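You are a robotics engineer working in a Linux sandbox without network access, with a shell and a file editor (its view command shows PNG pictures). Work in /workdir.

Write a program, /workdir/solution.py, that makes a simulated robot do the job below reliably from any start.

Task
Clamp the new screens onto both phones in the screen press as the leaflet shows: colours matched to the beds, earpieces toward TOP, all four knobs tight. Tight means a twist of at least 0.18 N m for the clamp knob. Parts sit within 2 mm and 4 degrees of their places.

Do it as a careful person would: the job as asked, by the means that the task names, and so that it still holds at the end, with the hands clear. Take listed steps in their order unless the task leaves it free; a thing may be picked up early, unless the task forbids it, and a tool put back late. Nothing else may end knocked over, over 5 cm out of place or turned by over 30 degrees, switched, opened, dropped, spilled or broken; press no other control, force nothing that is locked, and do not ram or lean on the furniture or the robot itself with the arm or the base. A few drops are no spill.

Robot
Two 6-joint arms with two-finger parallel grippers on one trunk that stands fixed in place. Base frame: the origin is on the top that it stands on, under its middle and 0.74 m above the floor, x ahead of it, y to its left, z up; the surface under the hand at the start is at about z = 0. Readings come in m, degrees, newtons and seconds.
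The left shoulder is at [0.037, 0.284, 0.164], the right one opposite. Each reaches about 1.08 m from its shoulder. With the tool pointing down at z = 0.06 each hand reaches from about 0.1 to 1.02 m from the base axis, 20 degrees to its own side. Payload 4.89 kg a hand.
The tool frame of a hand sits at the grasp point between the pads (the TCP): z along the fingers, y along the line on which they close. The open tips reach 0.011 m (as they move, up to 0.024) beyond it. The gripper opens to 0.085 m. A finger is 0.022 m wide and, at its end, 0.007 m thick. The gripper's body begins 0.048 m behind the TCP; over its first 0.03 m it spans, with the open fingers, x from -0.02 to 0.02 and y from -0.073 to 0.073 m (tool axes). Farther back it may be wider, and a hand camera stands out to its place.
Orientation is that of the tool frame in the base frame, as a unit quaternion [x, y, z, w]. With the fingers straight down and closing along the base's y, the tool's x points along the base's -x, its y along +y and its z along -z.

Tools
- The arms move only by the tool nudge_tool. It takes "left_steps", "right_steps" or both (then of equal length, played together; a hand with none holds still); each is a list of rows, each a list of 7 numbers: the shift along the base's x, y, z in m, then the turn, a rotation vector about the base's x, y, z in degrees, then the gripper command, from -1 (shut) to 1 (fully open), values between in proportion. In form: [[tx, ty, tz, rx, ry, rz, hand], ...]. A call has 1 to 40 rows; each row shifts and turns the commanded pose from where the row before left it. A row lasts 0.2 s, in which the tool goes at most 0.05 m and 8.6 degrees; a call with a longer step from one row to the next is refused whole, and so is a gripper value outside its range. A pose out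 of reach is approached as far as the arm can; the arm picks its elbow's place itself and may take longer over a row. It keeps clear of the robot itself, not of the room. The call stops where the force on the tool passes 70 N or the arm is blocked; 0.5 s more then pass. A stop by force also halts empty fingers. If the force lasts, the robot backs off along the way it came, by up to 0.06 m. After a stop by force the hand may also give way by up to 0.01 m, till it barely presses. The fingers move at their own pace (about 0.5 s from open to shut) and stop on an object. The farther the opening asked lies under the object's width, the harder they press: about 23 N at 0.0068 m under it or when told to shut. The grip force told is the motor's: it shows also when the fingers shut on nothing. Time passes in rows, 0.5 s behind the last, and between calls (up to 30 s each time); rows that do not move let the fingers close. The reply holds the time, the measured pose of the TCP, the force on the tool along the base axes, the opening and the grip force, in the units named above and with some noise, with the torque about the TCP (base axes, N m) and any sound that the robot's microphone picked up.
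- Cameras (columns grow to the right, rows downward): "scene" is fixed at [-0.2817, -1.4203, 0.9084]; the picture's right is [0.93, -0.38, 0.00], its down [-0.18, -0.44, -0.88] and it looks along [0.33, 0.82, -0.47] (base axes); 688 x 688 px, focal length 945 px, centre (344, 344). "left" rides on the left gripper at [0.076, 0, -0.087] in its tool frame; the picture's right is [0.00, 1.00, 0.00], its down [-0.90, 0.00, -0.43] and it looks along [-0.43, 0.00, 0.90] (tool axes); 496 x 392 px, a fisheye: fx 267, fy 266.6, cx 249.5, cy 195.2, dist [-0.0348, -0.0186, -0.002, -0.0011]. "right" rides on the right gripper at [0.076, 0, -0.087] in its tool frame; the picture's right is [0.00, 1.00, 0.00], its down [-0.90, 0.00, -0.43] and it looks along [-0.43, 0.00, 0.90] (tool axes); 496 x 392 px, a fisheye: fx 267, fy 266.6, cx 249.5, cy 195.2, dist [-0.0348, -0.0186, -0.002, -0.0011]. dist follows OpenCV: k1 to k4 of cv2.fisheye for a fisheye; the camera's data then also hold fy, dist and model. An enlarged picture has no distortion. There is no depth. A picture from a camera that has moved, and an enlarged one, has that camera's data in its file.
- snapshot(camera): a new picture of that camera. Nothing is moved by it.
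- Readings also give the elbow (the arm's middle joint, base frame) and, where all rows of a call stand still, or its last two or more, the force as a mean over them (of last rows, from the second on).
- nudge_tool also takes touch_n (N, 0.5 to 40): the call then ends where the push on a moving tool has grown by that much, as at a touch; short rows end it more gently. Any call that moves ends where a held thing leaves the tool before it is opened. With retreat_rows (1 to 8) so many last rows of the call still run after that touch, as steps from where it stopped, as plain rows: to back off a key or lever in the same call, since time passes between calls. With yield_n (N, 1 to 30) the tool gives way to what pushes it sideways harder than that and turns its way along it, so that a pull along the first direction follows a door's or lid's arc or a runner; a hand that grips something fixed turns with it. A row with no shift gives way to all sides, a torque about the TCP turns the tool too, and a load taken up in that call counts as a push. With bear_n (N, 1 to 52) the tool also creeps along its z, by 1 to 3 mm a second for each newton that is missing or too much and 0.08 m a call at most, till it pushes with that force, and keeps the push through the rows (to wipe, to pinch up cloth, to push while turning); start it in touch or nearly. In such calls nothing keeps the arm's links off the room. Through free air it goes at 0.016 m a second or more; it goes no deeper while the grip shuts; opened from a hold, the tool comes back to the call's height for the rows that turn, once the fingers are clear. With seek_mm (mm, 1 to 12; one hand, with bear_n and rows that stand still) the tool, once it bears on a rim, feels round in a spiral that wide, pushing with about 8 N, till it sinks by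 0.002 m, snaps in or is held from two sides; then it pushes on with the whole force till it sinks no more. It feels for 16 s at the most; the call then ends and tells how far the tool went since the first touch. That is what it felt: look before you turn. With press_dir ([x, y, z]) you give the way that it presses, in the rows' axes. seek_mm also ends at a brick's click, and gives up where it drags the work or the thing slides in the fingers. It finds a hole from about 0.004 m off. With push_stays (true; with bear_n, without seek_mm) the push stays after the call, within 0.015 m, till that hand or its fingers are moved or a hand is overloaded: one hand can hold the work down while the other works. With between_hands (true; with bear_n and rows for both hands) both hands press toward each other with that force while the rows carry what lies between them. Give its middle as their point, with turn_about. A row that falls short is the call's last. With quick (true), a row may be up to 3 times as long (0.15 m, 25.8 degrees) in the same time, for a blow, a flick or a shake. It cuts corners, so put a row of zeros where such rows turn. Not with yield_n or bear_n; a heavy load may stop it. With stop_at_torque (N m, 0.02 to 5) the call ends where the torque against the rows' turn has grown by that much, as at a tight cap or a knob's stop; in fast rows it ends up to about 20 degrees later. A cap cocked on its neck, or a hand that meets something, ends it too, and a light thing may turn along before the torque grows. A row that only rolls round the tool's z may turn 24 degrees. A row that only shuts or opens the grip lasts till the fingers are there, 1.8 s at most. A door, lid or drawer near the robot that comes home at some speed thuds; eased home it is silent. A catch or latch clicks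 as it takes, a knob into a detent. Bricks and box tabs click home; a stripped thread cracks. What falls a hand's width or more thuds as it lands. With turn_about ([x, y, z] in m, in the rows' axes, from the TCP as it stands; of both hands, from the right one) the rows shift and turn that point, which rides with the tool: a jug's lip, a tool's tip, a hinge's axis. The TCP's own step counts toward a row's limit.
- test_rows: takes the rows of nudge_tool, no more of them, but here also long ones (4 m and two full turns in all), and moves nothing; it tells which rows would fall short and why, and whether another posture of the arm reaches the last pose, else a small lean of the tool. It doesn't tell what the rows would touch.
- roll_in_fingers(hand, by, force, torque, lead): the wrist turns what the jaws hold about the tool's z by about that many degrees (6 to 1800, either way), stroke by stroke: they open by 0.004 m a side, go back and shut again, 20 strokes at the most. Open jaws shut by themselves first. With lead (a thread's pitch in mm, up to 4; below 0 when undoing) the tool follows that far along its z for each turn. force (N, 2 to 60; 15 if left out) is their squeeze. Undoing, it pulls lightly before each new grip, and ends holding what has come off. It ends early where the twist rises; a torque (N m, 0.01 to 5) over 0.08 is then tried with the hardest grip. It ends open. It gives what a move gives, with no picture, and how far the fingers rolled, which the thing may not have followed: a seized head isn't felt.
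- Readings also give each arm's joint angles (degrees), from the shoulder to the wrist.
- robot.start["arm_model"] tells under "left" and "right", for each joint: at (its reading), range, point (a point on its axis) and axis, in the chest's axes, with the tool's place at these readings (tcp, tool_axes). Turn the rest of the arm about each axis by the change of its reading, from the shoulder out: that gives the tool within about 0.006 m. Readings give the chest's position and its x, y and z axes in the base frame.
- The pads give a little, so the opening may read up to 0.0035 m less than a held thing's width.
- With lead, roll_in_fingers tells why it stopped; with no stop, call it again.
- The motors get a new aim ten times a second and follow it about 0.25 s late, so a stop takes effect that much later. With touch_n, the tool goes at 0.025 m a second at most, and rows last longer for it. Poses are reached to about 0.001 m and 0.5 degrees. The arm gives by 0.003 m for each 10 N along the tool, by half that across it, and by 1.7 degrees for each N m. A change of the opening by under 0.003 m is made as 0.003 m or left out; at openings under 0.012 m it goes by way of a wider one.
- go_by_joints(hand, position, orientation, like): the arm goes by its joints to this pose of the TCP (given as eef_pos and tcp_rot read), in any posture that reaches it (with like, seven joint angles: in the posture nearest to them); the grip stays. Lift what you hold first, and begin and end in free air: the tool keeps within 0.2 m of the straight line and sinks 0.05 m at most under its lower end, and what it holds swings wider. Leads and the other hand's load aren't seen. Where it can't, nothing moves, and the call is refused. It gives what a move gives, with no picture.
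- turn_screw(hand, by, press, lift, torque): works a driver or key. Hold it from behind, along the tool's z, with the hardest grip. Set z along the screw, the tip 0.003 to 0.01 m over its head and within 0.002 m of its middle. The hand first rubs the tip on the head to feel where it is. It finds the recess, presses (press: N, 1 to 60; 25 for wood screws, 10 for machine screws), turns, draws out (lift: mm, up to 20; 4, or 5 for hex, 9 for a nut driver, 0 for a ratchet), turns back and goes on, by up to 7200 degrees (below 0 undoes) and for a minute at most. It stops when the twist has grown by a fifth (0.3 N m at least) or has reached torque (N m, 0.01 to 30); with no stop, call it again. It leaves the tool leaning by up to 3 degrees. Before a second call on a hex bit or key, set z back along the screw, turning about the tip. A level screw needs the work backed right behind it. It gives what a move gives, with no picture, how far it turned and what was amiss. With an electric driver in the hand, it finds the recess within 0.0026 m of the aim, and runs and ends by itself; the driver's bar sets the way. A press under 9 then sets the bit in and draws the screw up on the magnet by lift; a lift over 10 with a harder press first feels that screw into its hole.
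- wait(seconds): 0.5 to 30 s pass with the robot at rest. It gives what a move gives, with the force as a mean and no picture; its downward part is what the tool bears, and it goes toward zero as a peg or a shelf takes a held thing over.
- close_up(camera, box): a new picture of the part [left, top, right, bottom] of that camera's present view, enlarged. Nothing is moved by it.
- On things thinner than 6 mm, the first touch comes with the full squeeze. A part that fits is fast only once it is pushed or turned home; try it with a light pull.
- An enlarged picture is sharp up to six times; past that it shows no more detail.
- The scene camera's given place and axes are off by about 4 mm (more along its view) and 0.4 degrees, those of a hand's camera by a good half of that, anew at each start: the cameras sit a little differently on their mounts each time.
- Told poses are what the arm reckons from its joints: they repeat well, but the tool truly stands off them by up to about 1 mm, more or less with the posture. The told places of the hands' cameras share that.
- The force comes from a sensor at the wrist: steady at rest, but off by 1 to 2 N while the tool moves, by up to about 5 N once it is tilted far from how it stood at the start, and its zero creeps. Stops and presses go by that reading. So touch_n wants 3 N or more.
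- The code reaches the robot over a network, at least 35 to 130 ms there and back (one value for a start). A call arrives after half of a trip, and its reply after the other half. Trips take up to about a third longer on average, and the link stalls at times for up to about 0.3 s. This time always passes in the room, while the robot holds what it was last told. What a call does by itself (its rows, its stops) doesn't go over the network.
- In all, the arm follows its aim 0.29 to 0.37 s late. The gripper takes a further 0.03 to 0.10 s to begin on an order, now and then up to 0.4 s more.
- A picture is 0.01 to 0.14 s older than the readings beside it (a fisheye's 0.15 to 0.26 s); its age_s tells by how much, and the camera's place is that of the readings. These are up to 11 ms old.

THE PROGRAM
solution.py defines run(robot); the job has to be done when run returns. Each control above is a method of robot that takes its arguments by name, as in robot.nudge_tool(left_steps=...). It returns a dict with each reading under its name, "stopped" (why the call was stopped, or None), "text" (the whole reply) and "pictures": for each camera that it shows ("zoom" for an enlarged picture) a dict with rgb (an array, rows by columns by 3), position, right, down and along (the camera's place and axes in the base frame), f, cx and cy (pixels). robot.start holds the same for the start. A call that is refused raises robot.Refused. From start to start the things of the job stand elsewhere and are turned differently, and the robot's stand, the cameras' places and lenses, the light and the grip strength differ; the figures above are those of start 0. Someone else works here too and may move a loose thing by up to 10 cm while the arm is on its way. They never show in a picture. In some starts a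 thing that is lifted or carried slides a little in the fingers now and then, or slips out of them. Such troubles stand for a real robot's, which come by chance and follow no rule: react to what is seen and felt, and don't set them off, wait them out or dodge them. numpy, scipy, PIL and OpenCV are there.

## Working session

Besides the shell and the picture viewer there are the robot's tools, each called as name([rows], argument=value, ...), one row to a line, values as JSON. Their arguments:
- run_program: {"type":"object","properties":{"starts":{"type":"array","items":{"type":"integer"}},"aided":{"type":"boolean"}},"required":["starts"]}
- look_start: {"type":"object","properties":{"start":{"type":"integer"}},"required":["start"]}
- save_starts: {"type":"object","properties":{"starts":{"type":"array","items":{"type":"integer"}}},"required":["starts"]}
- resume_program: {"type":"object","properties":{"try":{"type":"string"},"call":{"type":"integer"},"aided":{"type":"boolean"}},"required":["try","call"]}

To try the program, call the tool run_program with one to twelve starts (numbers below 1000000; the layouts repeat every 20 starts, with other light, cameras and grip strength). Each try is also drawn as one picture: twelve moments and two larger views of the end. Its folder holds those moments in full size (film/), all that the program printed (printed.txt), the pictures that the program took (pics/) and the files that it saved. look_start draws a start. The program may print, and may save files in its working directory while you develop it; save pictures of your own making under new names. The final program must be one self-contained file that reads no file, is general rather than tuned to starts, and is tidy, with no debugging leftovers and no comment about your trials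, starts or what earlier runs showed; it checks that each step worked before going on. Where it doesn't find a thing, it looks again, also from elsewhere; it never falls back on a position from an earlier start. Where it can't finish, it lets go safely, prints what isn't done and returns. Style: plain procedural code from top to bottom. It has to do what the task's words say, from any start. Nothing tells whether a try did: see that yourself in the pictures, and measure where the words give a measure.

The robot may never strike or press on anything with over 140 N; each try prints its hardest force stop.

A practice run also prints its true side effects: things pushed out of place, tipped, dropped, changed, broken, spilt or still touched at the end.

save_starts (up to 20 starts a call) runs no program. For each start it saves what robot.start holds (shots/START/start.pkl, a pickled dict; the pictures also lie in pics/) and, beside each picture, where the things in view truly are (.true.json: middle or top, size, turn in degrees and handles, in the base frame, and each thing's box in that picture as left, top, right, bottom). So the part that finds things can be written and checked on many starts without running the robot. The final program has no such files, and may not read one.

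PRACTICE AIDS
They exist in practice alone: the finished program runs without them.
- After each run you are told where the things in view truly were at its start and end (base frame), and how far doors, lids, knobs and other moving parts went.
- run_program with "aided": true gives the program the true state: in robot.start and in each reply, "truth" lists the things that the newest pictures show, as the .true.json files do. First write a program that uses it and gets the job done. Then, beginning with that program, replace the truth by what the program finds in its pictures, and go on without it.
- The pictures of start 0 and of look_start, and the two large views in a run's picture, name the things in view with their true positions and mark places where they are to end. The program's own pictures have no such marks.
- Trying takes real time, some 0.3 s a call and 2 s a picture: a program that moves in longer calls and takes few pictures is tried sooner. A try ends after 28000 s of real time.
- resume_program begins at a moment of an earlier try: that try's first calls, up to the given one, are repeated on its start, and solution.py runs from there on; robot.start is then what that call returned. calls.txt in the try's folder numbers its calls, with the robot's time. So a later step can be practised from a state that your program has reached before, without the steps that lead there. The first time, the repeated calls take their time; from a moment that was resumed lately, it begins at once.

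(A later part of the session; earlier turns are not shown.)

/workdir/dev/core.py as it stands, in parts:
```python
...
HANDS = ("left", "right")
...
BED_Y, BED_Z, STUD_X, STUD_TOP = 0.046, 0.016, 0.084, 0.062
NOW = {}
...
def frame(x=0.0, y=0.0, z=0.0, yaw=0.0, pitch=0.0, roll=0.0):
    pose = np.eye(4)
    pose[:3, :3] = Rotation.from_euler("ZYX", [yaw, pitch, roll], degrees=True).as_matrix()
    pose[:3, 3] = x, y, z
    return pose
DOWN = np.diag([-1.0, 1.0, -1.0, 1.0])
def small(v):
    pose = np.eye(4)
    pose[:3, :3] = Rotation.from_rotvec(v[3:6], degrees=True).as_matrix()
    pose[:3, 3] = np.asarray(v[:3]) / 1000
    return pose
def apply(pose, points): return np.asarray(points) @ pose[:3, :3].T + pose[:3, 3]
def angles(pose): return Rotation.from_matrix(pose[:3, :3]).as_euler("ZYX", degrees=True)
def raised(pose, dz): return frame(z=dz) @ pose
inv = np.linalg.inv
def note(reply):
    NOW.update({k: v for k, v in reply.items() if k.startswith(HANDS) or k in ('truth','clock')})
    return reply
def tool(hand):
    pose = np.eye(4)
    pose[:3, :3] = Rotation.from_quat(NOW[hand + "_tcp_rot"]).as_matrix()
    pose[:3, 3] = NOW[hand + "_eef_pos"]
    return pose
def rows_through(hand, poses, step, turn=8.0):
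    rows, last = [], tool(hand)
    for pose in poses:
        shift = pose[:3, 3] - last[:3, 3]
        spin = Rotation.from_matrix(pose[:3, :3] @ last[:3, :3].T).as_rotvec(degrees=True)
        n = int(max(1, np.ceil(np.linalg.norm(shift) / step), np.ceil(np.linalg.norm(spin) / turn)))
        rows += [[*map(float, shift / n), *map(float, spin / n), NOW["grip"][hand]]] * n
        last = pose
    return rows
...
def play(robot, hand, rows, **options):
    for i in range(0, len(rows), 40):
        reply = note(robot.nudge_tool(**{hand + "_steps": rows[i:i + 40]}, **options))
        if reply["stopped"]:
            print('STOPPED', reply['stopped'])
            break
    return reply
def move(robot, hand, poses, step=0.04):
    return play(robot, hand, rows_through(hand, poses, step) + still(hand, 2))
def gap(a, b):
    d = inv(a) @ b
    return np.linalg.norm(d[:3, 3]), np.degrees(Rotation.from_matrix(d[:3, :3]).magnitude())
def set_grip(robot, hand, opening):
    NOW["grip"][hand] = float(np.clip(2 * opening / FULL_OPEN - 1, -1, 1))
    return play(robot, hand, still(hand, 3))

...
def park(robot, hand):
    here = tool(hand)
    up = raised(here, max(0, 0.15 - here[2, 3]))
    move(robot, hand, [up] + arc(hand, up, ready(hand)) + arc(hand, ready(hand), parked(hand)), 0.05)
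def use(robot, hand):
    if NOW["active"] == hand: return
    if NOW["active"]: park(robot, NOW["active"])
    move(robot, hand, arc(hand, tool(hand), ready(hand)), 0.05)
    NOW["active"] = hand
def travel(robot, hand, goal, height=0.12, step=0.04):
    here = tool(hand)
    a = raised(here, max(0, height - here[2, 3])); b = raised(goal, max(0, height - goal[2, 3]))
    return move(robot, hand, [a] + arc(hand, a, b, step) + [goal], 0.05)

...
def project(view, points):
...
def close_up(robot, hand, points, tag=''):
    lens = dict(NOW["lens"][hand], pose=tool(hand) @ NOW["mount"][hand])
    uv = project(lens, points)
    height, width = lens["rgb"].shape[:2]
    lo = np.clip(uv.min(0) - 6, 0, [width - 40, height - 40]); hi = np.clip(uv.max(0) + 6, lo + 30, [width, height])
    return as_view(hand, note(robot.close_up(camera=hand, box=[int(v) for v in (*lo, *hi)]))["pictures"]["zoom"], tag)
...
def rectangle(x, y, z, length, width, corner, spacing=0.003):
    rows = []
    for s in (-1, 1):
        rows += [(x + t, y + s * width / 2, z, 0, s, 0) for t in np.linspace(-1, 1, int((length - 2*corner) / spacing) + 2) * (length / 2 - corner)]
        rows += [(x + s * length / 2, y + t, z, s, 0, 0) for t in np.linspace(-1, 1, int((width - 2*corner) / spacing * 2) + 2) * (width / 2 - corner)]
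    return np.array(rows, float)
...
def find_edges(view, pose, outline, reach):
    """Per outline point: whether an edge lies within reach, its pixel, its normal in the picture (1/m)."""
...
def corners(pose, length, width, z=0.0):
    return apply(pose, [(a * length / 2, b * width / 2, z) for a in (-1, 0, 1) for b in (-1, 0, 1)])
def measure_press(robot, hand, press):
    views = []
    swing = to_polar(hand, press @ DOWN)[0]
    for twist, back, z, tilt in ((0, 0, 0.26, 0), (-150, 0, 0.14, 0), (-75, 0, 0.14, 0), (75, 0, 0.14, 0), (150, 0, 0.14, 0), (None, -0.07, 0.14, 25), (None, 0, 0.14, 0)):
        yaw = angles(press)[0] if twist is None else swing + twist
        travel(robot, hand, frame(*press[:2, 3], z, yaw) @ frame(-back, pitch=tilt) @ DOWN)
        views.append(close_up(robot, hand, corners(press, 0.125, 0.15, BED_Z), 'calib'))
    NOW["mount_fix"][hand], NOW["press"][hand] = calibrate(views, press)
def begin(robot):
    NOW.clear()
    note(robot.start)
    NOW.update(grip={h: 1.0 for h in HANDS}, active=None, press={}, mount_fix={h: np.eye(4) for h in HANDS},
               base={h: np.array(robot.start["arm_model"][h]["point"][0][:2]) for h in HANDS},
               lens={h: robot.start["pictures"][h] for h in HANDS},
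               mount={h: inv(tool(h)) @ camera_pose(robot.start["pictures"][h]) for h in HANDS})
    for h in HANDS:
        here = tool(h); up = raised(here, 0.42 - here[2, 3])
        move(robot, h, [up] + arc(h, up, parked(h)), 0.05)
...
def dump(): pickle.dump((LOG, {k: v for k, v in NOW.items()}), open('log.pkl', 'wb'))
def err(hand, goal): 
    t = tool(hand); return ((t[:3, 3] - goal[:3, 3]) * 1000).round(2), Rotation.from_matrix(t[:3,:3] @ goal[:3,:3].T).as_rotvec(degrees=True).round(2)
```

run_program(starts=[1], aided=true)

```text
start 1: the program ran to its end; ended at 141 s after 64 calls; force stops 0; side effects: none; picture: runs/005_start1/film.png
truly, at the start (base frame, m): white phone body middle [0.209, 0.283, 0.015], turned -83.0 degrees; white phone screen middle [0.198, 0.37, 0.012], turned -83.0 degrees; rubber pad middle [0.364, 0.303, 0.013], turned -83.0 degrees; pressure plate middle [0.352, 0.391, 0.014], turned -83.0 degrees; clamp bar middle [0.236, 0.556, 0.005], turned -152.0 degrees; black phone body middle [0.271, -0.047, 0.015], turned -84.0 degrees; black phone screen middle [0.281, -0.135, 0.012], turned -84.0 degrees; rubber pad middle [0.426, -0.03, 0.013], turned -84.0 degrees; pressure plate middle [0.436, -0.117, 0.014], turned -84.0 degrees; clamp bar middle [0.539, -0.34, 0.005], turned -46.0 degrees; clamp knob middle [0.32, 0.578, 0.01], turned -170.0 degrees; clamp knob middle [0.486, 0.459, 0.01], turned -92.0 degrees; clamp knob middle [0.23, -0.235, 0.01], turned -95.0 degrees; clamp knob middle [0.402, -0.372, 0.01], turned 55.0 degrees; press leaflet middle [0.639, 0.177, 0.133], turned -88.0 degrees; ribbed screen rest middle [0.281, 0.337, 0.006], turned -83.0 degrees
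truly, at the end (base frame, m): white phone body middle [0.209, 0.283, 0.015], turned -83.0 degrees; white phone screen middle [0.198, 0.37, 0.012], turned -83.0 degrees; rubber pad middle [0.364, 0.303, 0.013], turned -83.0 degrees; pressure plate middle [0.352, 0.391, 0.014], turned -83.0 degrees; clamp bar middle [0.236, 0.556, 0.005], turned -152.0 degrees; black phone body middle [0.271, -0.047, 0.015], turned -84.0 degrees; black phone screen middle [0.281, -0.135, 0.012], turned -84.0 degrees; rubber pad middle [0.426, -0.03, 0.013], turned -84.0 degrees; pressure plate middle [0.436, -0.117, 0.014], turned -84.0 degrees; clamp bar middle [0.539, -0.34, 0.005], turned -46.0 degrees; clamp knob middle [0.32, 0.578, 0.01], turned -170.0 degrees; clamp knob middle [0.486, 0.459, 0.01], turned -92.0 degrees; clamp knob middle [0.23, -0.235, 0.01], turned -95.0 degrees; clamp knob middle [0.402, -0.372, 0.01], turned 55.0 degrees; ribbed screen rest middle [0.281, 0.337, 0.006], turned -83.0 degrees; ribbed screen rest middle [0.354, -0.082, 0.006], turned -84.0 degrees
.11, -0.25])) [59.9, -1.0, 0.0, 27.8, 26.9, 89.8, 0.1] [0.0501, -0.423, 0.5891]
left [35.0, -18.0, 0.0, 109.1, 91.0, 90.1, 0.1]
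calib [ 0.8  -1.1   2.53  0.13  0.06 -0.05 -0.04 -0.2  -0.24 -0.09] [(0.05, 260), (0.08, 260), (0.05, 260), (0.08, 260), (0.23, 260), (0.06, 260), (0.06, 260)]
(array([-0.7,  0.2, -0.5]), array([ 0.  , -0.11,  0.46])) [-3.1, -29.4, 0.0, 100.5, 71.2, 90.0, -2.7] [-0.148, 0.4021, 0.5339]
(array([ 0. , -0.8, -0.8]), array([ 0.08,  0.08, -0.16])) [-2.7, -29.1, 0.0, 100.4, 71.2, 90.1, 87.1] [-0.146, 0.4032, 0.5347]
(array([-0.2,  0.4, -0.5]), array([-0.24,  0.08, -0.  ])) [-3.3, -29.2, 0.0, 100.3, 71.0, 89.8, -93.3] [-0.1471, 0.4011, 0.535]
right [35.1, -17.9, 0.0, 109.0, 90.8, 90.2, -0.1]
calib [-1.7   0.25  1.41  0.27  0.25 -0.45 -0.01 -1.95  0.06  0.48] [(0.05, 260), (0.16, 260), (0.07, 260), (0.05, 260), (0.06, 260), (0.15, 260), (0.1, 260)]
(array([-0.2,  0.4, -1.6]), array([-0.23, -0.11,  0.  ])) [-2.7, -29.3, 0.0, 100.6, 71.4, 90.2, -2.7] [-0.1471, -0.4032, 0.535]
(array([ 0.9, -0.5,  0. ]), array([ 0.08, -0.08, -0.16])) [-3.2, -29.2, 0.0, 100.3, 71.2, 89.9, -93.0] [-0.1469, -0.401, 0.535]
(array([-0.5,  0.5, -0.1]), array([-0.08, -0.08,  0.32])) [-2.8, -29.2, 0.0, 100.3, 71.1, 90.1, 86.9] [-0.1469, -0.4031, 0.5351]
(array([-0.7,  0.3,  0.3]), array([-0.01,  0.11, -0.23]))
again (array([ 0.7, -0.5,  0.7]), array([-0.01,  0.11, -0.23]))
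again (array([-0.5,  0.2, -0.5]), array([ 0.02, -0.34,  0.34]))
again (array([0.6, 0.6, 0.5]), array([-0.01,  0.11, -0.23]))
wait (array([0.6, 0.6, 0.6]), array([-0.01,  0.11, -0.23])) [-0.1, -0.1, 0.0]
wait (array([0.6, 0.6, 0.6]), array([-0.01,  0.11, -0.23])) [0.0, -0.3, 0.0]
wait (array([0.6, 0.6, 0.6]), array([-0.01,  0.11, -0.23])) [-0.2, -0.4, 0.3]
small (array([0.6, 0.6, 0.6]), array([-0.01,  0.11, -0.23]))
small (array([0.6, 0.6, 0.6]), array([-0.01,  0.11, -0.23]))
small (array([0.6, 0.6, 0.6]), array([-0.01,  0.11, -0.23]))
small (array([0.6, 0.6, 0.6]), array([-0.01,  0.11, -0.23]))
small (array([0.6, 0.6, 0.6]), array([-0.01,  0.11, -0.23]))
small (array([0.6, 0.6, 0.6]), array([-0.01,  0.11, -0.23]))
(0.209, 0.283, 7) 2 every row is in reach
(0.198, 0.37, 7) 2 right hand would fall short: row 1, 2 (row 1: the arm would meet the other arm; short by 0.011 m and 0.0 degrees; no clear posture reaches the last pose from here; it does with the tool turned by [-2.0, 15.0, 0.0] degrees about the base axes)
(0.198, 0.37, 187) 26 every row is in reach
(0.352, 0.391, 7) 3 every row is in reach
```

```bash
cd /workdir; cat $(ls -d runs/* | tail -1)/printed.txt
```

```text
left (array([-0.15,  0.63, -0.5 ]), array([-0.04,  0.16, -0.  ])) [59.9, -0.8, 0.0, 27.4, 26.6, 89.9, -0.1] [0.0509, 0.4221, 0.589]
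right (array([-0.25, -0.33, -1.1 ]), array([ 0.2 ,  0.11, -0.25])) [59.9, -1.0, 0.0, 27.8, 26.9, 89.8, 0.1] [0.0501, -0.423, 0.5891]
left [35.0, -18.0, 0.0, 109.1, 91.0, 90.1, 0.1]
calib [ 0.8  -1.1   2.53  0.13  0.06 -0.05 -0.04 -0.2  -0.24 -0.09] [(0.05, 260), (0.08, 260), (0.05, 260), (0.08, 260), (0.23, 260), (0.06, 260), (0.06, 260)]
(array([-0.7,  0.2, -0.5]), array([ 0.  , -0.11,  0.46])) [-3.1, -29.4, 0.0, 100.5, 71.2, 90.0, -2.7] [-0.148, 0.4021, 0.5339]
(array([ 0. , -0.8, -0.8]), array([ 0.08,  0.08, -0.16])) [-2.7, -29.1, 0.0, 100.4, 71.2, 90.1, 87.1] [-0.146, 0.4032, 0.5347]
(array([-0.2,  0.4, -0.5]), array([-0.24,  0.08, -0.  ])) [-3.3, -29.2, 0.0, 100.3, 71.0, 89.8, -93.3] [-0.1471, 0.4011, 0.535]
right [35.1, -17.9, 0.0, 109.0, 90.8, 90.2, -0.1]
calib [-1.7   0.25  1.41  0.27  0.25 -0.45 -0.01 -1.95  0.06  0.48] [(0.05, 260), (0.16, 260), (0.07, 260), (0.05, 260), (0.06, 260), (0.15, 260), (0.1, 260)]
(array([-0.2,  0.4, -1.6]), array([-0.23, -0.11,  0.  ])) [-2.7, -29.3, 0.0, 100.6, 71.4, 90.2, -2.7] [-0.1471, -0.4032, 0.535]
(array([ 0.9, -0.5,  0. ]), array([ 0.08, -0.08, -0.16])) [-3.2, -29.2, 0.0, 100.3, 71.2, 89.9, -93.0] [-0.1469, -0.401, 0.535]
(array([-0.5,  0.5, -0.1]), array([-0.08, -0.08,  0.32])) [-2.8, -29.2, 0.0, 100.3, 71.1, 90.1, 86.9] [-0.1469, -0.4031, 0.5351]
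(array([-0.7,  0.3,  0.3]), array([-0.01,  0.11, -0.23]))
again (array([ 0.7, -0.5,  0.7]), array([-0.01,  0.11, -0.23]))
again (array([-0.5,  0.2, -0.5]), array([ 0.02, -0.34,  0.34]))
again (array([0.6, 0.6, 0.5]), array([-0.01,  0.11, -0.23]))
wait (array([0.6, 0.6, 0.6]), array([-0.01,  0.11, -0.23])) [-0.1, -0.1, 0.0]
wait (array([0.6, 0.6, 0.6]), array([-0.01,  0.11, -0.23])) [0.0, -0.3, 0.0]
wait (array([0.6, 0.6, 0.6]), array([-0.01,  0.11, -0.23])) [-0.2, -0.4, 0.3]
small (array([0.6, 0.6, 0.6]), array([-0.01,  0.11, -0.23]))
small (array([0.6, 0.6, 0.6]), array([-0.01,  0.11, -0.23]))
small (array([0.6, 0.6, 0.6]), array([-0.01,  0.11, -0.23]))
small (array([0.6, 0.6, 0.6]), array([-0.01,  0.11, -0.23]))
small (array([0.6, 0.6, 0.6]), array([-0.01,  0.11, -0.23]))
small (array([0.6, 0.6, 0.6]), array([-0.01,  0.11, -0.23]))
(0.209, 0.283, 7) 2 every row is in reach
(0.198, 0.37, 7) 2 right hand would fall short: row 1, 2 (row 1: the arm would meet the other arm; short by 0.011 m and 0.0 degrees; no clear posture reaches the last pose from here; it does with the tool turned by [-2.0, 15.0, 0.0] degrees about the base axes)
(0.198, 0.37, 187) 26 every row is in reach
(0.352, 0.391, 7) 3 every row is in reach
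```

```bash
cd /workdir; cat dev/core.py > solution.py; cat >> solution.py <<'EOF'
def run(robot):
    note(robot.start); NOW['grip']={h:1.0 for h in HANDS}
    h='right'
    c=tool(h)
    def step(rows,**kw):
        nonlocal c
        rows=[list(map(float,r))+[1.0] for r in rows]
        for r in rows:
            c=c.copy(); c[:3,3]+=r[:3]; c[:3,:3]=Rotation.from_rotvec(r[3:6],degrees=True).as_matrix()@c[:3,:3]
        t0=NOW['clock']
        play(robot,h,rows,**kw); e=err(h,c)
        print(len(rows),(np.sum(rows,0)[:3]*1000).round(2),np.sum(rows,0)[3:6].round(2),kw,'->',e[0],e[1],round(NOW['clock']-t0,1))
    Z=[[0]*6]
    step(Z*2)
    step([[-0.03,0,-0.015,0,0,0]]*8+Z*2)
    step(Z*2)
    for k in range(10): step([[0.0003,0,0,0,0,0]]+Z)
    for d in (0.001,-0.001,0.0015,-0.0015,0.002,-0.002,0.003,-0.003,0.005,-0.005,0.01,-0.01,0.02,-0.02): step([[0,d,0,0,0,0]]+Z)
    for d in (0.002,-0.002,0.004,-0.004,0.01,-0.01): step([[0,0,d,0,0,0]]+Z)
    for d in (0.3,0.3,0.3,0.3,-1,2,-4): step([[0,0,0,0,0,d]]+Z)
    for k in range(5): step([[0,0,-0.001,0,0,0]]*5+Z)
    for k in range(5): step([[0,0,-0.003,0,0,0]]*3+Z,touch_n=5)
    for k in range(3): step([[0.02,0.02,0.01,0,0,5]]*3+Z)
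    for k in range(3): step([[-0.02,-0.02,-0.01,0,0,-5]]*3+[[0,0,-0.003,0,0,0]]+Z)
EOF
```

```text
(no output)
```

run_program(starts=[1], aided=true)

```text
start 1: the program ran to its end; ended at 77 s after 56 calls; force stops 0; side effects: none; picture: runs/006_start1/film.png
truly, at the start (base frame, m): white phone body middle [0.209, 0.283, 0.015], turned -83.0 degrees; white phone screen middle [0.198, 0.37, 0.012], turned -83.0 degrees; rubber pad middle [0.364, 0.303, 0.013], turned -83.0 degrees; pressure plate middle [0.352, 0.391, 0.014], turned -83.0 degrees; clamp bar middle [0.236, 0.556, 0.005], turned -152.0 degrees; black phone body middle [0.271, -0.047, 0.015], turned -84.0 degrees; black phone screen middle [0.281, -0.135, 0.012], turned -84.0 degrees; rubber pad middle [0.426, -0.03, 0.013], turned -84.0 degrees; pressure plate middle [0.436, -0.117, 0.014], turned -84.0 degrees; clamp bar middle [0.539, -0.34, 0.005], turned -46.0 degrees; clamp knob middle [0.32, 0.578, 0.01], turned -170.0 degrees; clamp knob middle [0.486, 0.459, 0.01], turned -92.0 degrees; clamp knob middle [0.23, -0.235, 0.01], turned -95.0 degrees; clamp knob middle [0.402, -0.372, 0.01], turned 55.0 degrees; press leaflet middle [0.639, 0.177, 0.133], turned -88.0 degrees; ribbed screen rest middle [0.281, 0.337, 0.006], turned -83.0 degrees
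truly, at the end (base frame, m): white phone body middle [0.209, 0.283, 0.015], turned -83.0 degrees; white phone screen middle [0.198, 0.37, 0.012], turned -83.0 degrees; rubber pad middle [0.364, 0.303, 0.013], turned -83.0 degrees; pressure plate middle [0.352, 0.391, 0.014], turned -83.0 degrees; clamp bar middle [0.236, 0.556, 0.005], turned -152.0 degrees; black phone body middle [0.271, -0.047, 0.015], turned -84.0 degrees; black phone screen middle [0.281, -0.135, 0.012], turned -84.0 degrees; rubber pad middle [0.426, -0.03, 0.013], turned -84.0 degrees; pressure plate middle [0.436, -0.117, 0.014], turned -84.0 degrees; clamp bar middle [0.539, -0.34, 0.005], turned -46.0 degrees; clamp knob middle [0.32, 0.578, 0.01], turned -170.0 degrees; clamp knob middle [0.486, 0.459, 0.01], turned -92.0 degrees; clamp knob middle [0.23, -0.235, 0.01], turned -95.0 degrees; clamp knob middle [0.402, -0.372, 0.01], turned 55.0 degrees; ribbed screen rest middle [0.354, -0.082, 0.006], turned -84.0 degrees; press leaflet middle [0.639, 0.177, 0.133], turned -88.0 degrees
 [0. 0. 0.] {} -> [0.1 0.1 0. ] [0. 0. 0.] 1.2
2 [ 0. -5.  0.] [0. 0. 0.] {} -> [-0.2 -0.1  0.2] [0. 0. 0.] 1.2
2 [ 0. 10.  0.] [0. 0. 0.] {} -> [0.3 0.1 0.2] [0. 0. 0.] 1.1
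2 [  0. -10.   0.] [0. 0. 0.] {} -> [-0.3 -0.1 -0.1] [0. 0. 0.] 1.2
2 [ 0. 20.  0.] [0. 0. 0.] {} -> [-0.8  0.1  0. ] [0. 0. 0.] 1.2
2 [  0. -20.   0.] [0. 0. 0.] {} -> [-0.7  0.2 -0.1] [0. 0. 0.] 1.4
2 [0. 0. 2.] [0. 0. 0.] {} -> [ 0.4  0.4 -0.2] [0. 0. 0.] 1.2
2 [ 0.  0. -2.] [0. 0. 0.] {} -> [ 0.6  0.5 -0.2] [0. 0. 0.] 1.1
2 [0. 0. 4.] [0. 0. 0.] {} -> [0.3 0.4 0. ] [0. 0. 0.] 1.2
2 [ 0.  0. -4.] [0. 0. 0.] {} -> [0.2 0.4 0. ] [0. 0. 0.] 1.2
2 [ 0.  0. 10.] [0. 0. 0.] {} -> [0.3 0.4 0.2] [0. 0. 0.] 1.2
2 [  0.   0. -10.] [0. 0. 0.] {} -> [-0.2  0.4 -0.1] [0. 0. 0.] 1.1
2 [0. 0. 0.] [0.  0.  0.3] {} -> [-0.2  0.4  0. ] [ 0.   0.  -0.3] 1.2
2 [0. 0. 0.] [0.  0.  0.3] {} -> [-0.1  0.4 -0.1] [ 0.    0.   -0.14] 1.2
2 [0. 0. 0.] [0.  0.  0.3] {} -> [-0.2  0.4 -0.1] [0.   0.   0.13] 1.2
2 [0. 0. 0.] [0.  0.  0.3] {} -> [-0.2  0.4 -0.1] [ 0.    0.   -0.17] 1.1
2 [0. 0. 0.] [ 0.  0. -1.] {} -> [-0.2  0.4 -0.1] [ 0.    0.   -0.09] 1.2
2 [0. 0. 0.] [0. 0. 2.] {} -> [-0.2  0.4 -0.2] [ 0.    0.   -0.02] 1.2
2 [0. 0. 0.] [ 0.  0. -4.] {} -> [-0.2  0.4 -0.2] [ 0.    0.   -0.03] 1.1
6 [ 0.  0. -5.] [0. 0. 0.] {} -> [ 0.   0.3 -0.1] [0.   0.   0.08] 2.0
6 [ 0.  0. -5.] [0. 0. 0.] {} -> [0.  0.4 0.1] [0.   0.   0.08] 2.0
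6 [ 0.  0. -5.] [0. 0. 0.] {} -> [ 0.1  0.4 -0.2] [0.   0.   0.08] 1.9
6 [ 0.  0. -5.] [0. 0. 0.] {} -> [ 0.1  0.5 -0.3] [0.   0.   0.08] 2.0
6 [ 0.  0. -5.] [0. 0. 0.] {} -> [ 0.2  0.5 -0.1] [0.   0.   0.08] 2.0
4 [ 0.  0. -9.] [0. 0. 0.] {'touch_n': 5} -> [-0.2  0.5 -0.1] [0.   0.   0.08] 1.5
4 [ 0.  0. -9.] [0. 0. 0.] {'touch_n': 5} -> [ 0.   0.5 -0.2] [0.   0.   0.08] 1.6
4 [ 0.  0. -9.] [0. 0. 0.] {'touch_n': 5} -> [-0.1  0.5  0.2] [0.   0.   0.08] 1.6
4 [ 0.  0. -9.] [0. 0. 0.] {'touch_n': 5} -> [-0.3  0.3  0.1] [0.   0.   0.08] 1.6
4 [ 0.  0. -9.] [0. 0. 0.] {'touch_n': 5} -> [-0.1  0.4  0.2] [0.   0.   0.08] 1.6
4 [60. 60. 30.] [ 0.  0. 15.] {} -> [0.1 0.3 0. ] [-0.35  0.07 -0.23] 1.6
4 [60. 60. 30.] [ 0.  0. 15.] {} -> [0.2 0.2 0. ] [-0.06  0.22  0.15] 1.6
4 [60. 60. 30.] [ 0.  0. 15.] {} -> [-0.4  0.4  0.4] [ 0.    0.   -0.13] 1.8
5 [-60. -60. -33.] [  0.   0. -15.] {} -> [0.3 0.  0.2] [ 0.14 -0.08  0.04] 1.7
5 [-60. -60. -33.] [  0.   0. -15.] {} -> [-0.4  0.  -0.1] [-0.13  0.1  -0.23] 1.8
5 [-60. -60. -33.] [  0.   0. -15.] {} -> [-0.4 -0.3  0.4] [ 0.23 -0.12 -0.15] 1.7
```

```bash
cd /workdir; cat $(ls -d runs/* | tail -1)/printed.txt
```

```text
2 [0. 0. 0.] [0. 0. 0.] {} -> [0.1 0.1 0. ] [0. 0. 0.] 1.1
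10 [-240.    0. -120.] [0. 0. 0.] {} -> [0.1 0.1 0.1] [0. 0. 0.] 2.8
2 [0. 0. 0.] [0. 0. 0.] {} -> [0.2 0.  0.1] [0. 0. 0.] 1.2
2 [0.3 0.  0. ] [0. 0. 0.] {} -> [-0.2  0.   0.1] [0. 0. 0.] 1.2
2 [0.3 0.  0. ] [0. 0. 0.] {} -> [-0.4  0.   0.1] [0. 0. 0.] 1.1
2 [0.3 0.  0. ] [0. 0. 0.] {} -> [ 0.   0.2 -0.1] [0. 0. 0.] 1.2
2 [0.3 0.  0. ] [0. 0. 0.] {} -> [-0.3  0.2 -0.1] [0. 0. 0.] 1.2
2 [0.3 0.  0. ] [0. 0. 0.] {} -> [-0.6  0.2 -0.1] [0. 0. 0.] 1.2
2 [0.3 0.  0. ] [0. 0. 0.] {} -> [ 0.2  0.5 -0.1] [0. 0. 0.] 1.2
2 [0.3 0.  0. ] [0. 0. 0.] {} -> [-0.1  0.5  0. ] [0. 0. 0.] 1.1
2 [0.3 0.  0. ] [0. 0. 0.] {} -> [-0.4  0.5  0. ] [0. 0. 0.] 1.2
2 [0.3 0.  0. ] [0. 0. 0.] {} -> [ 0.   0.  -0.1] [0. 0. 0.] 1.2
2 [0.3 0.  0. ] [0. 0. 0.] {} -> [-0.3  0.   0. ] [0. 0. 0.] 1.1
2 [0. 1. 0.] [0. 0. 0.] {} -> [-0.4  0.  -0.1] [0. 0. 0.] 1.2
2 [ 0. -1.  0.] [0. 0. 0.] {} -> [-0.2  0.1 -0.2] [0. 0. 0.] 1.2
2 [0.  1.5 0. ] [0. 0. 0.] {} -> [ 0.3 -0.2 -0.2] [0. 0. 0.] 1.2
2 [ 0.  -1.5  0. ] [0. 0. 0.] {} -> [-0.3  0.1 -0.2] [0. 0. 0.] 1.1
2 [0. 2. 0.] [0. 0. 0.] {} -> [ 0.3  0.4 -0.5] [0. 0. 0.] 1.2
2 [ 0. -2.  0.] [0. 0. 0.] {} -> [-0.3  0.2 -0.4] [0. 0. 0.] 1.1
2 [0. 3. 0.] [0. 0. 0.] {} -> [-0.2  0.2 -0.3] [0. 0. 0.] 1.2
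2 [ 0. -3.  0.] [0. 0. 0.] {} -> [-0.4  0.2 -0.5] [0. 0. 0.] 1.2
2 [0. 5. 0.] [0. 0. 0.] {} -> [0.1 0.1 0. ] [0. 0. 0.] 1.2
2 [ 0. -5.  0.] [0. 0. 0.] {} -> [-0.2 -0.1  0.2] [0. 0. 0.] 1.2
2 [ 0. 10.  0.] [0. 0. 0.] {} -> [0.3 0.1 0.2] [0. 0. 0.] 1.1
2 [  0. -10.   0.] [0. 0. 0.] {} -> [-0.3 -0.1 -0.1] [0. 0. 0.] 1.2
2 [ 0. 20.  0.] [0. 0. 0.] {} -> [-0.8  0.1  0. ] [0. 0. 0.] 1.2
2 [  0. -20.   0.] [0. 0. 0.] {} -> [-0.7  0.2 -0.1] [0. 0. 0.] 1.4
2 [0. 0. 2.] [0. 0. 0.] {} -> [ 0.4  0.4 -0.2] [0. 0. 0.] 1.2
2 [ 0.  0. -2.] [0. 0. 0.] {} -> [ 0.6  0.5 -0.2] [0. 0. 0.] 1.1
2 [0. 0. 4.] [0. 0. 0.] {} -> [0.3 0.4 0. ] [0. 0. 0.] 1.2
2 [ 0.  0. -4.] [0. 0. 0.] {} -> [0.2 0.4 0. ] [0. 0. 0.] 1.2
2 [ 0.  0. 10.] [0. 0. 0.] {} -> [0.3 0.4 0.2] [0. 0. 0.] 1.2
2 [  0.   0. -10.] [0. 0. 0.] {} -> [-0.2  0.4 -0.1] [0. 0. 0.] 1.1
2 [0. 0. 0.] [0.  0.  0.3] {} -> [-0.2  0.4  0. ] [ 0.   0.  -0.3] 1.2
2 [0. 0. 0.] [0.  0.  0.3] {} -> [-0.1  0.4 -0.1] [ 0.    0.   -0.14] 1.2
2 [0. 0. 0.] [0.  0.  0.3] {} -> [-0.2  0.4 -0.1] [0.   0.   0.13] 1.2
2 [0. 0. 0.] [0.  0.  0.3] {} -> [-0.2  0.4 -0.1] [ 0.    0.   -0.17] 1.1
2 [0. 0. 0.] [ 0.  0. -1.] {} -> [-0.2  0.4 -0.1] [ 0.    0.   -0.09] 1.2
2 [0. 0. 0.] [0. 0. 2.] {} -> [-0.2  0.4 -0.2] [ 0.    0.   -0.02] 1.2
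2 [0. 0. 0.] [ 0.  0. -4.] {} -> [-0.2  0.4 -0.2] [ 0.    0.   -0.03] 1.1
6 [ 0.  0. -5.] [0. 0. 0.] {} -> [ 0.   0.3 -0.1] [0.   0.   0.08] 2.0
6 [ 0.  0. -5.] [0. 0. 0.] {} -> [0.  0.4 0.1] [0.   0.   0.08] 2.0
6 [ 0.  0. -5.] [0. 0. 0.] {} -> [ 0.1  0.4 -0.2] [0.   0.   0.08] 1.9
6 [ 0.  0. -5.] [0. 0. 0.] {} -> [ 0.1  0.5 -0.3] [0.   0.   0.08] 2.0
6 [ 0.  0. -5.] [0. 0. 0.] {} -> [ 0.2  0.5 -0.1] [0.   0.   0.08] 2.0
4 [ 0.  0. -9.] [0. 0. 0.] {'touch_n': 5} -> [-0.2  0.5 -0.1] [0.   0.   0.08] 1.5
4 [ 0.  0. -9.] [0. 0. 0.] {'touch_n': 5} -> [ 0.   0.5 -0.2] [0.   0.   0.08] 1.6
4 [ 0.  0. -9.] [0. 0. 0.] {'touch_n': 5} -> [-0.1  0.5  0.2] [0.   0.   0.08] 1.6
4 [ 0.  0. -9.] [0. 0. 0.] {'touch_n': 5} -> [-0.3  0.3  0.1] [0.   0.   0.08] 1.6
4 [ 0.  0. -9.] [0. 0. 0.] {'touch_n': 5} -> [-0.1  0.4  0.2] [0.   0.   0.08] 1.6
4 [60. 60. 30.] [ 0.  0. 15.] {} -> [0.1 0.3 0. ] [-0.35  0.07 -0.23] 1.6
4 [60. 60. 30.] [ 0.  0. 15.] {} -> [0.2 0.2 0. ] [-0.06  0.22  0.15] 1.6
4 [60. 60. 30.] [ 0.  0. 15.] {} -> [-0.4  0.4  0.4] [ 0.    0.   -0.13] 1.8
5 [-60. -60. -33.] [  0.   0. -15.] {} -> [0.3 0.  0.2] [ 0.14 -0.08  0.04] 1.7
5 [-60. -60. -33.] [  0.   0. -15.] {} -> [-0.4  0.  -0.1] [-0.13  0.1  -0.23] 1.8
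5 [-60. -60. -33.] [  0.   0. -15.] {} -> [-0.4 -0.3  0.4] [ 0.23 -0.12 -0.15] 1.7
```

```bash
cd /workdir; python3 - <<'EOF'
s=open('dev/core.py').read()
s=s.replace('''    rows, last = [], tool(hand)
''','''    rows, last = [], NOW["aim"][hand]
''')
s=s.replace('''        if reply["stopped"]:
            print('STOPPED', reply['stopped'])
            break
    return reply
''','''        aim = NOW["aim"][hand].copy()
        for row in rows[i:i + 40]:
            aim[:3, :3] = Rotation.from_rotvec(row[3:6], degrees=True).as_matrix() @ aim[:3, :3]
            aim[:3, 3] += row[:3]
        NOW["aim"][hand] = aim
        if reply["stopped"] or "bear_n" in options or gap(aim, tool(hand))[0] > 0.004:
            NOW["aim"][hand] = tool(hand)
        if reply["stopped"]:
            print('STOPPED', reply['stopped'])
            break
    return reply
''')
s=s.replace('NOW.update(grip=','NOW.update(aim={h: tool(h) for h in HANDS}, grip=')
s=s.replace('''    here = tool(hand)
    a = raised''','''    here = NOW["aim"][hand]
    a = raised''')
s+='''
def fit(view, pose, outline, sigma, reaches):
    x = np.zeros(6)
    for reach in reaches:
        good, uv, n = find_edges(view, pose @ small(x), outline, reach)
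        def misfit(x): return 1000 * ((project(view, apply(pose @ small(x), outline[:, :3])) - uv) * n).sum(1)[good]
        x = least_squares(lambda x: np.r_[misfit(x), 0.2 * x / sigma], x, loss="cauchy", f_scale=reach * 200).x
    return pose @ small(x), (np.abs(misfit(x)) < 0.5).sum() / len(outline)
def settle(robot, hand, goal):
    for _ in range(4):
        miss = goal[:3, 3] - tool(hand)[:3, 3]
        if np.linalg.norm(miss[:2]) < 0.0003: break
        move(robot, hand, [frame(*(0.7 * miss)) @ NOW["aim"][hand]])
def show(p): return (p[:3,3]*1000).round(2).tolist()+angles(p).round(2).tolist()
def tip(w):
    return 0.011 + 0.05715 * (np.sqrt(1 - (w / 2 / 0.05715 - 0.087) ** 2) - 0.754)
'''
open('dev/core.py','w').write(s)
EOF
cat dev/core.py > solution.py; cat >> solution.py <<'EOF'
def run(robot):
    begin(robot)
    press=frame(0.369,0.135,0)
    for h in HANDS:
        use(robot,h)
        measure_press(robot,h,press)
    h='right'
    for w in (0.085,0.066,0.057,0.04,0.028,0.016):
        set_grip(robot,h,w)
        travel(robot,h,frame(0.35,-0.28,0.03)@DOWN,0.12 if w==0.085 else 0.0)
        r=play(robot,h,rows_through(h,[frame(0.35,-0.28,0.005)@DOWN],0.001),touch_n=3)
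        print(w,NOW['right_grip_width'],'z',tool(h)[2,3],'model',tip(w),r['right_ft_force'])
        move(robot,h,[frame(0.35,-0.28,0.03)@DOWN])
    print(r['text'])
    parts=[('right',0.209,0.283,7,0,1,0.008,0),('right',0.271,-0.047,6,0,-1,0.008,0),
           ('right',0.198,0.37,7,180,1,0.003,0.008),('right',0.281,-0.135,6,0,-1,0.003,0.008),
           ('right',0.364,0.303,7,0,1,0.004,0.011),('right',0.426,-0.03,6,0,-1,0.004,0.011),
           ('left',0.352,0.391,7,0,1,0.006,0.015),('right',0.436,-0.117,6,0,-1,0.006,0.015)]
    for h,x,y,yaw,flip,side,th,below in parts:
        use(robot,h)
        part=frame(x,y,0.011+th,yaw)
        out=rectangle(0,0,0,0.124,0.057,0.009)
        hold=frame(0,0,0,flip)@frame(0.014,0,tip(0.057)-th-0.001)@DOWN
        set_grip(robot,h,0.070)
        travel(robot,h,raised(part@hold,0.07),0.11)
        v=close_up(robot,h,corners(part,0.14,0.07),'hover')
        part,q=fit(v,part,out,[20,20,0.1,0.05,0.05,10],(0.005,0.002,0.001))
        print('part',show(part),q)
        play(robot,h,rows_through(h,[raised(part@hold,0.02)],0.03)+rows_through(h,[NOW['aim'][h]],1))
        r=play(robot,h,rows_through(h,[part@hold],0.005),touch_n=6)
        r=set_grip(robot,h,0.0)
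        print('grip',r[h+'_grip_width'],r[h+'_grip_force'],r[h+'_ft_force'])
        inh=inv(tool(h))@part
        r=move(robot,h,[raised(part@hold,0.07)],0.02)
        print('lift',r[h+'_grip_width'],r[h+'_grip_force'],r[h+'_ft_force'])
        v=close_up(robot,h,corners(tool(h)@inh,0.13,0.065),'held')
        p,q=fit(v,tool(h)@inh,out,[3,1,2,0.3,2,1],(0.003,0.0015,0.001))
        print('held',show(inv(hold)),'->',show(inv(tool(h))@p),q)
        inh=inv(tool(h))@p
        goal=NOW['press'][h]@frame(0,side*BED_Y,BED_Z+below+th)
        travel(robot,h,raised(goal@inv(inh),0.05),0.1,0.025)
        v=close_up(robot,h,corners(tool(h)@inh,0.13,0.065),'held2')
        p,q=fit(v,tool(h)@inh,out,[3,1,2,0.3,2,1],(0.003,0.0015,0.001))
        print('held2',show(inv(tool(h))@p),q)
        inh=inv(tool(h))@p
        g=goal@inv(inh)
        move(robot,h,[raised(g,0.022-below)],0.01); settle(robot,h,raised(g,0.022-below))
        print('err',err(h,raised(g,0.022-below)))
        r=play(robot,h,rows_through(h,[raised(NOW['aim'][h],-(0.022-below)-0.003)],0.002),touch_n=4)
        print('down',err(h,g),r[h+'_ft_force'],r[h+'_ft_torque'])
        set_grip(robot,h,0.066)
        move(robot,h,[raised(g,0.07)],0.02)
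        v=close_up(robot,h,corners(goal,0.15,0.08),'placed')
        p,q=fit(v,goal,out,[3,3,3,1,1,2],(0.002,0.001))
        print('placed',show(inv(goal)@p),q)
    dump()
EOF
```

```text
(no output)
```

run_program(starts=[1], aided=true)

```text
start 1: the program ran to its end; ended at 387 s after 210 calls; force stops 0; side effects: none; picture: runs/007_start1/film.png
truly, at the start (base frame, m): white phone body middle [0.209, 0.283, 0.015], turned -83.0 degrees; white phone screen middle [0.198, 0.37, 0.012], turned -83.0 degrees; rubber pad middle [0.364, 0.303, 0.013], turned -83.0 degrees; pressure plate middle [0.352, 0.391, 0.014], turned -83.0 degrees; clamp bar middle [0.236, 0.556, 0.005], turned -152.0 degrees; black phone body middle [0.271, -0.047, 0.015], turned -84.0 degrees; black phone screen middle [0.281, -0.135, 0.012], turned -84.0 degrees; rubber pad middle [0.426, -0.03, 0.013], turned -84.0 degrees; pressure plate middle [0.436, -0.117, 0.014], turned -84.0 degrees; clamp bar middle [0.539, -0.34, 0.005], turned -46.0 degrees; clamp knob middle [0.32, 0.578, 0.01], turned -170.0 degrees; clamp knob middle [0.486, 0.459, 0.01], turned -92.0 degrees; clamp knob middle [0.23, -0.235, 0.01], turned -95.0 degrees; clamp knob middle [0.402, -0.372, 0.01], turned 55.0 degrees; press leaflet middle [0.639, 0.177, 0.133], turned -88.0 degrees; ribbed screen rest middle [0.281, 0.337, 0.006], turned -83.0 degrees
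truly, at the end (base frame, m): white phone body middle [0.368, 0.181, 0.02], turned -90.0 degrees; white phone screen middle [0.198, 0.37, 0.012], turned -83.0 degrees; rubber pad middle [0.368, 0.181, 0.026], turned -90.0 degrees; pressure plate middle [0.368, 0.181, 0.031], turned -90.0 degrees; clamp bar middle [0.236, 0.556, 0.005], turned -152.0 degrees; black phone body middle [0.368, 0.089, 0.02], turned -90.0 degrees; black phone screen middle [0.368, 0.089, 0.025], turned -90.0 degrees; rubber pad middle [0.43, -0.039, 0.013], turned -81.0 degrees; pressure plate middle [0.368, 0.089, 0.03], turned -89.0 degrees; clamp bar middle [0.539, -0.34, 0.005], turned -46.0 degrees; clamp knob middle [0.32, 0.578, 0.01], turned -170.0 degrees; clamp knob middle [0.486, 0.459, 0.01], turned -92.0 degrees; clamp knob middle [0.23, -0.235, 0.01], turned -95.0 degrees; clamp knob middle [0.402, -0.372, 0.01], turned 55.0 degrees; ribbed screen rest middle [0.354, -0.082, 0.006], turned -84.0 degrees; press leaflet middle [0.639, 0.177, 0.133], turned -88.0 degrees
 178.62] 1.0
held2 [12.16, -1.83, 15.17, 179.29, 0.49, 178.59] 0.9846153846153847
err (array([-0.3 , -0.1 ,  0.32]), array([0.43, 0.18, 0.04]))
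STOPPED stopped in row 6 (right hand): the force on the tool changed by as much as was asked; the commanded pose now lies on the row's line, as far along as the tool got
down (array([ 0.  , -0.2 ,  4.02]), array([0.43, 0.18, 0.04])) [0.1, -0.2, -1.1] [0.01, -0.08, -0.01]
placed [0.19, -0.47, -3.4, -0.05, -0.0, -0.06] 0.9923076923076923
part [427.1, -31.9, 14.7, 6.78, 0.01, 0.0] 1.0
grip 0.0571 21.8 [-0.3, -0.2, 0.2]
STOPPED stopped in row 6 (right hand): the held thing left the tool; the commanded pose is now the measured one
lift 0.0084 3.1 [0.1, -0.6, -0.7]
held [14.0, 0.0, 14.99, 180.0, 0.0, 180.0] -> [12.69, 0.37, 8.36, 178.02, -8.62, -179.65] 0.2923076923076923
held2 [12.19, 1.18, 4.07, 179.47, -12.93, 179.99] 0.4153846153846154
err (array([0.44, 1.01, 2.83]), array([ 0.34, -0.17,  0.02]))
STOPPED stopped in row 3 (right hand): the force on the tool changed by as much as was asked; the commanded pose now lies on the row's line, as far along as the tool got
down (array([-0.16,  0.11, 14.83]), array([ 0.68, -0.39,  0.06])) [0.3, 1.1, 3.0] [0.0, 0.01, -0.02]
placed [0.54, -0.58, -3.8, -0.37, -3.18, -0.66] 0.7076923076923077
part [353.6, 390.58, 16.6, 7.2, 0.01, 0.0] 1.0
grip 0.0569 21.6 [0.1, -0.2, 1.4]
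lift 0.0569 21.1 [0.5, -0.5, -0.5]
held [14.0, 0.0, 12.99, 180.0, 0.0, 180.0] -> [13.62, -0.28, 12.26, -179.86, -0.16, -179.83] 0.9923076923076923
held2 [13.48, -0.15, 12.01, -179.83, -0.22, -179.88] 1.0
err (array([-0.62,  0.  , -0.13]), array([-0.11, -0.24,  0.28]))
down (array([-0.52, -0.2 , -2.93]), array([-0.11, -0.24,  0.28])) [-0.3, 0.1, 0.4] [0.04, -0.05, 0.02]
placed [-0.6, -0.85, -0.19, 0.25, -0.13, 10.11] 0.8384615384615385
part [436.94, -119.5, 16.58, 6.79, -0.02, -0.0] 1.0
grip 0.0571 22.0 [0.2, 0.0, 0.0]
lift 0.0571 22.0 [-0.2, -0.1, -1.9]
held [14.0, 0.0, 12.99, 180.0, 0.0, 180.0] -> [15.24, 3.91, 21.99, -179.78, 11.9, -179.19] 0.5846153846153846
held2 [15.12, 2.87, 21.09, -179.73, 10.91, -179.15] 0.49230769230769234
err (array([-0.16, -0.11, -0.66]), array([-0.37,  0.69,  0.33]))
STOPPED stopped in row 4 (right hand): the force on the tool changed by as much as was asked; the commanded pose now lies on the row's line, as far along as the tool got
down (array([-0.56,  0.29,  4.34]), array([-0.38,  0.46,  0.21])) [0.5, -0.4, -1.4] [0.02, 0.06, -0.03]
placed [-0.51, 0.1, -4.71, 0.59, -0.16, 0.01] 1.0
```

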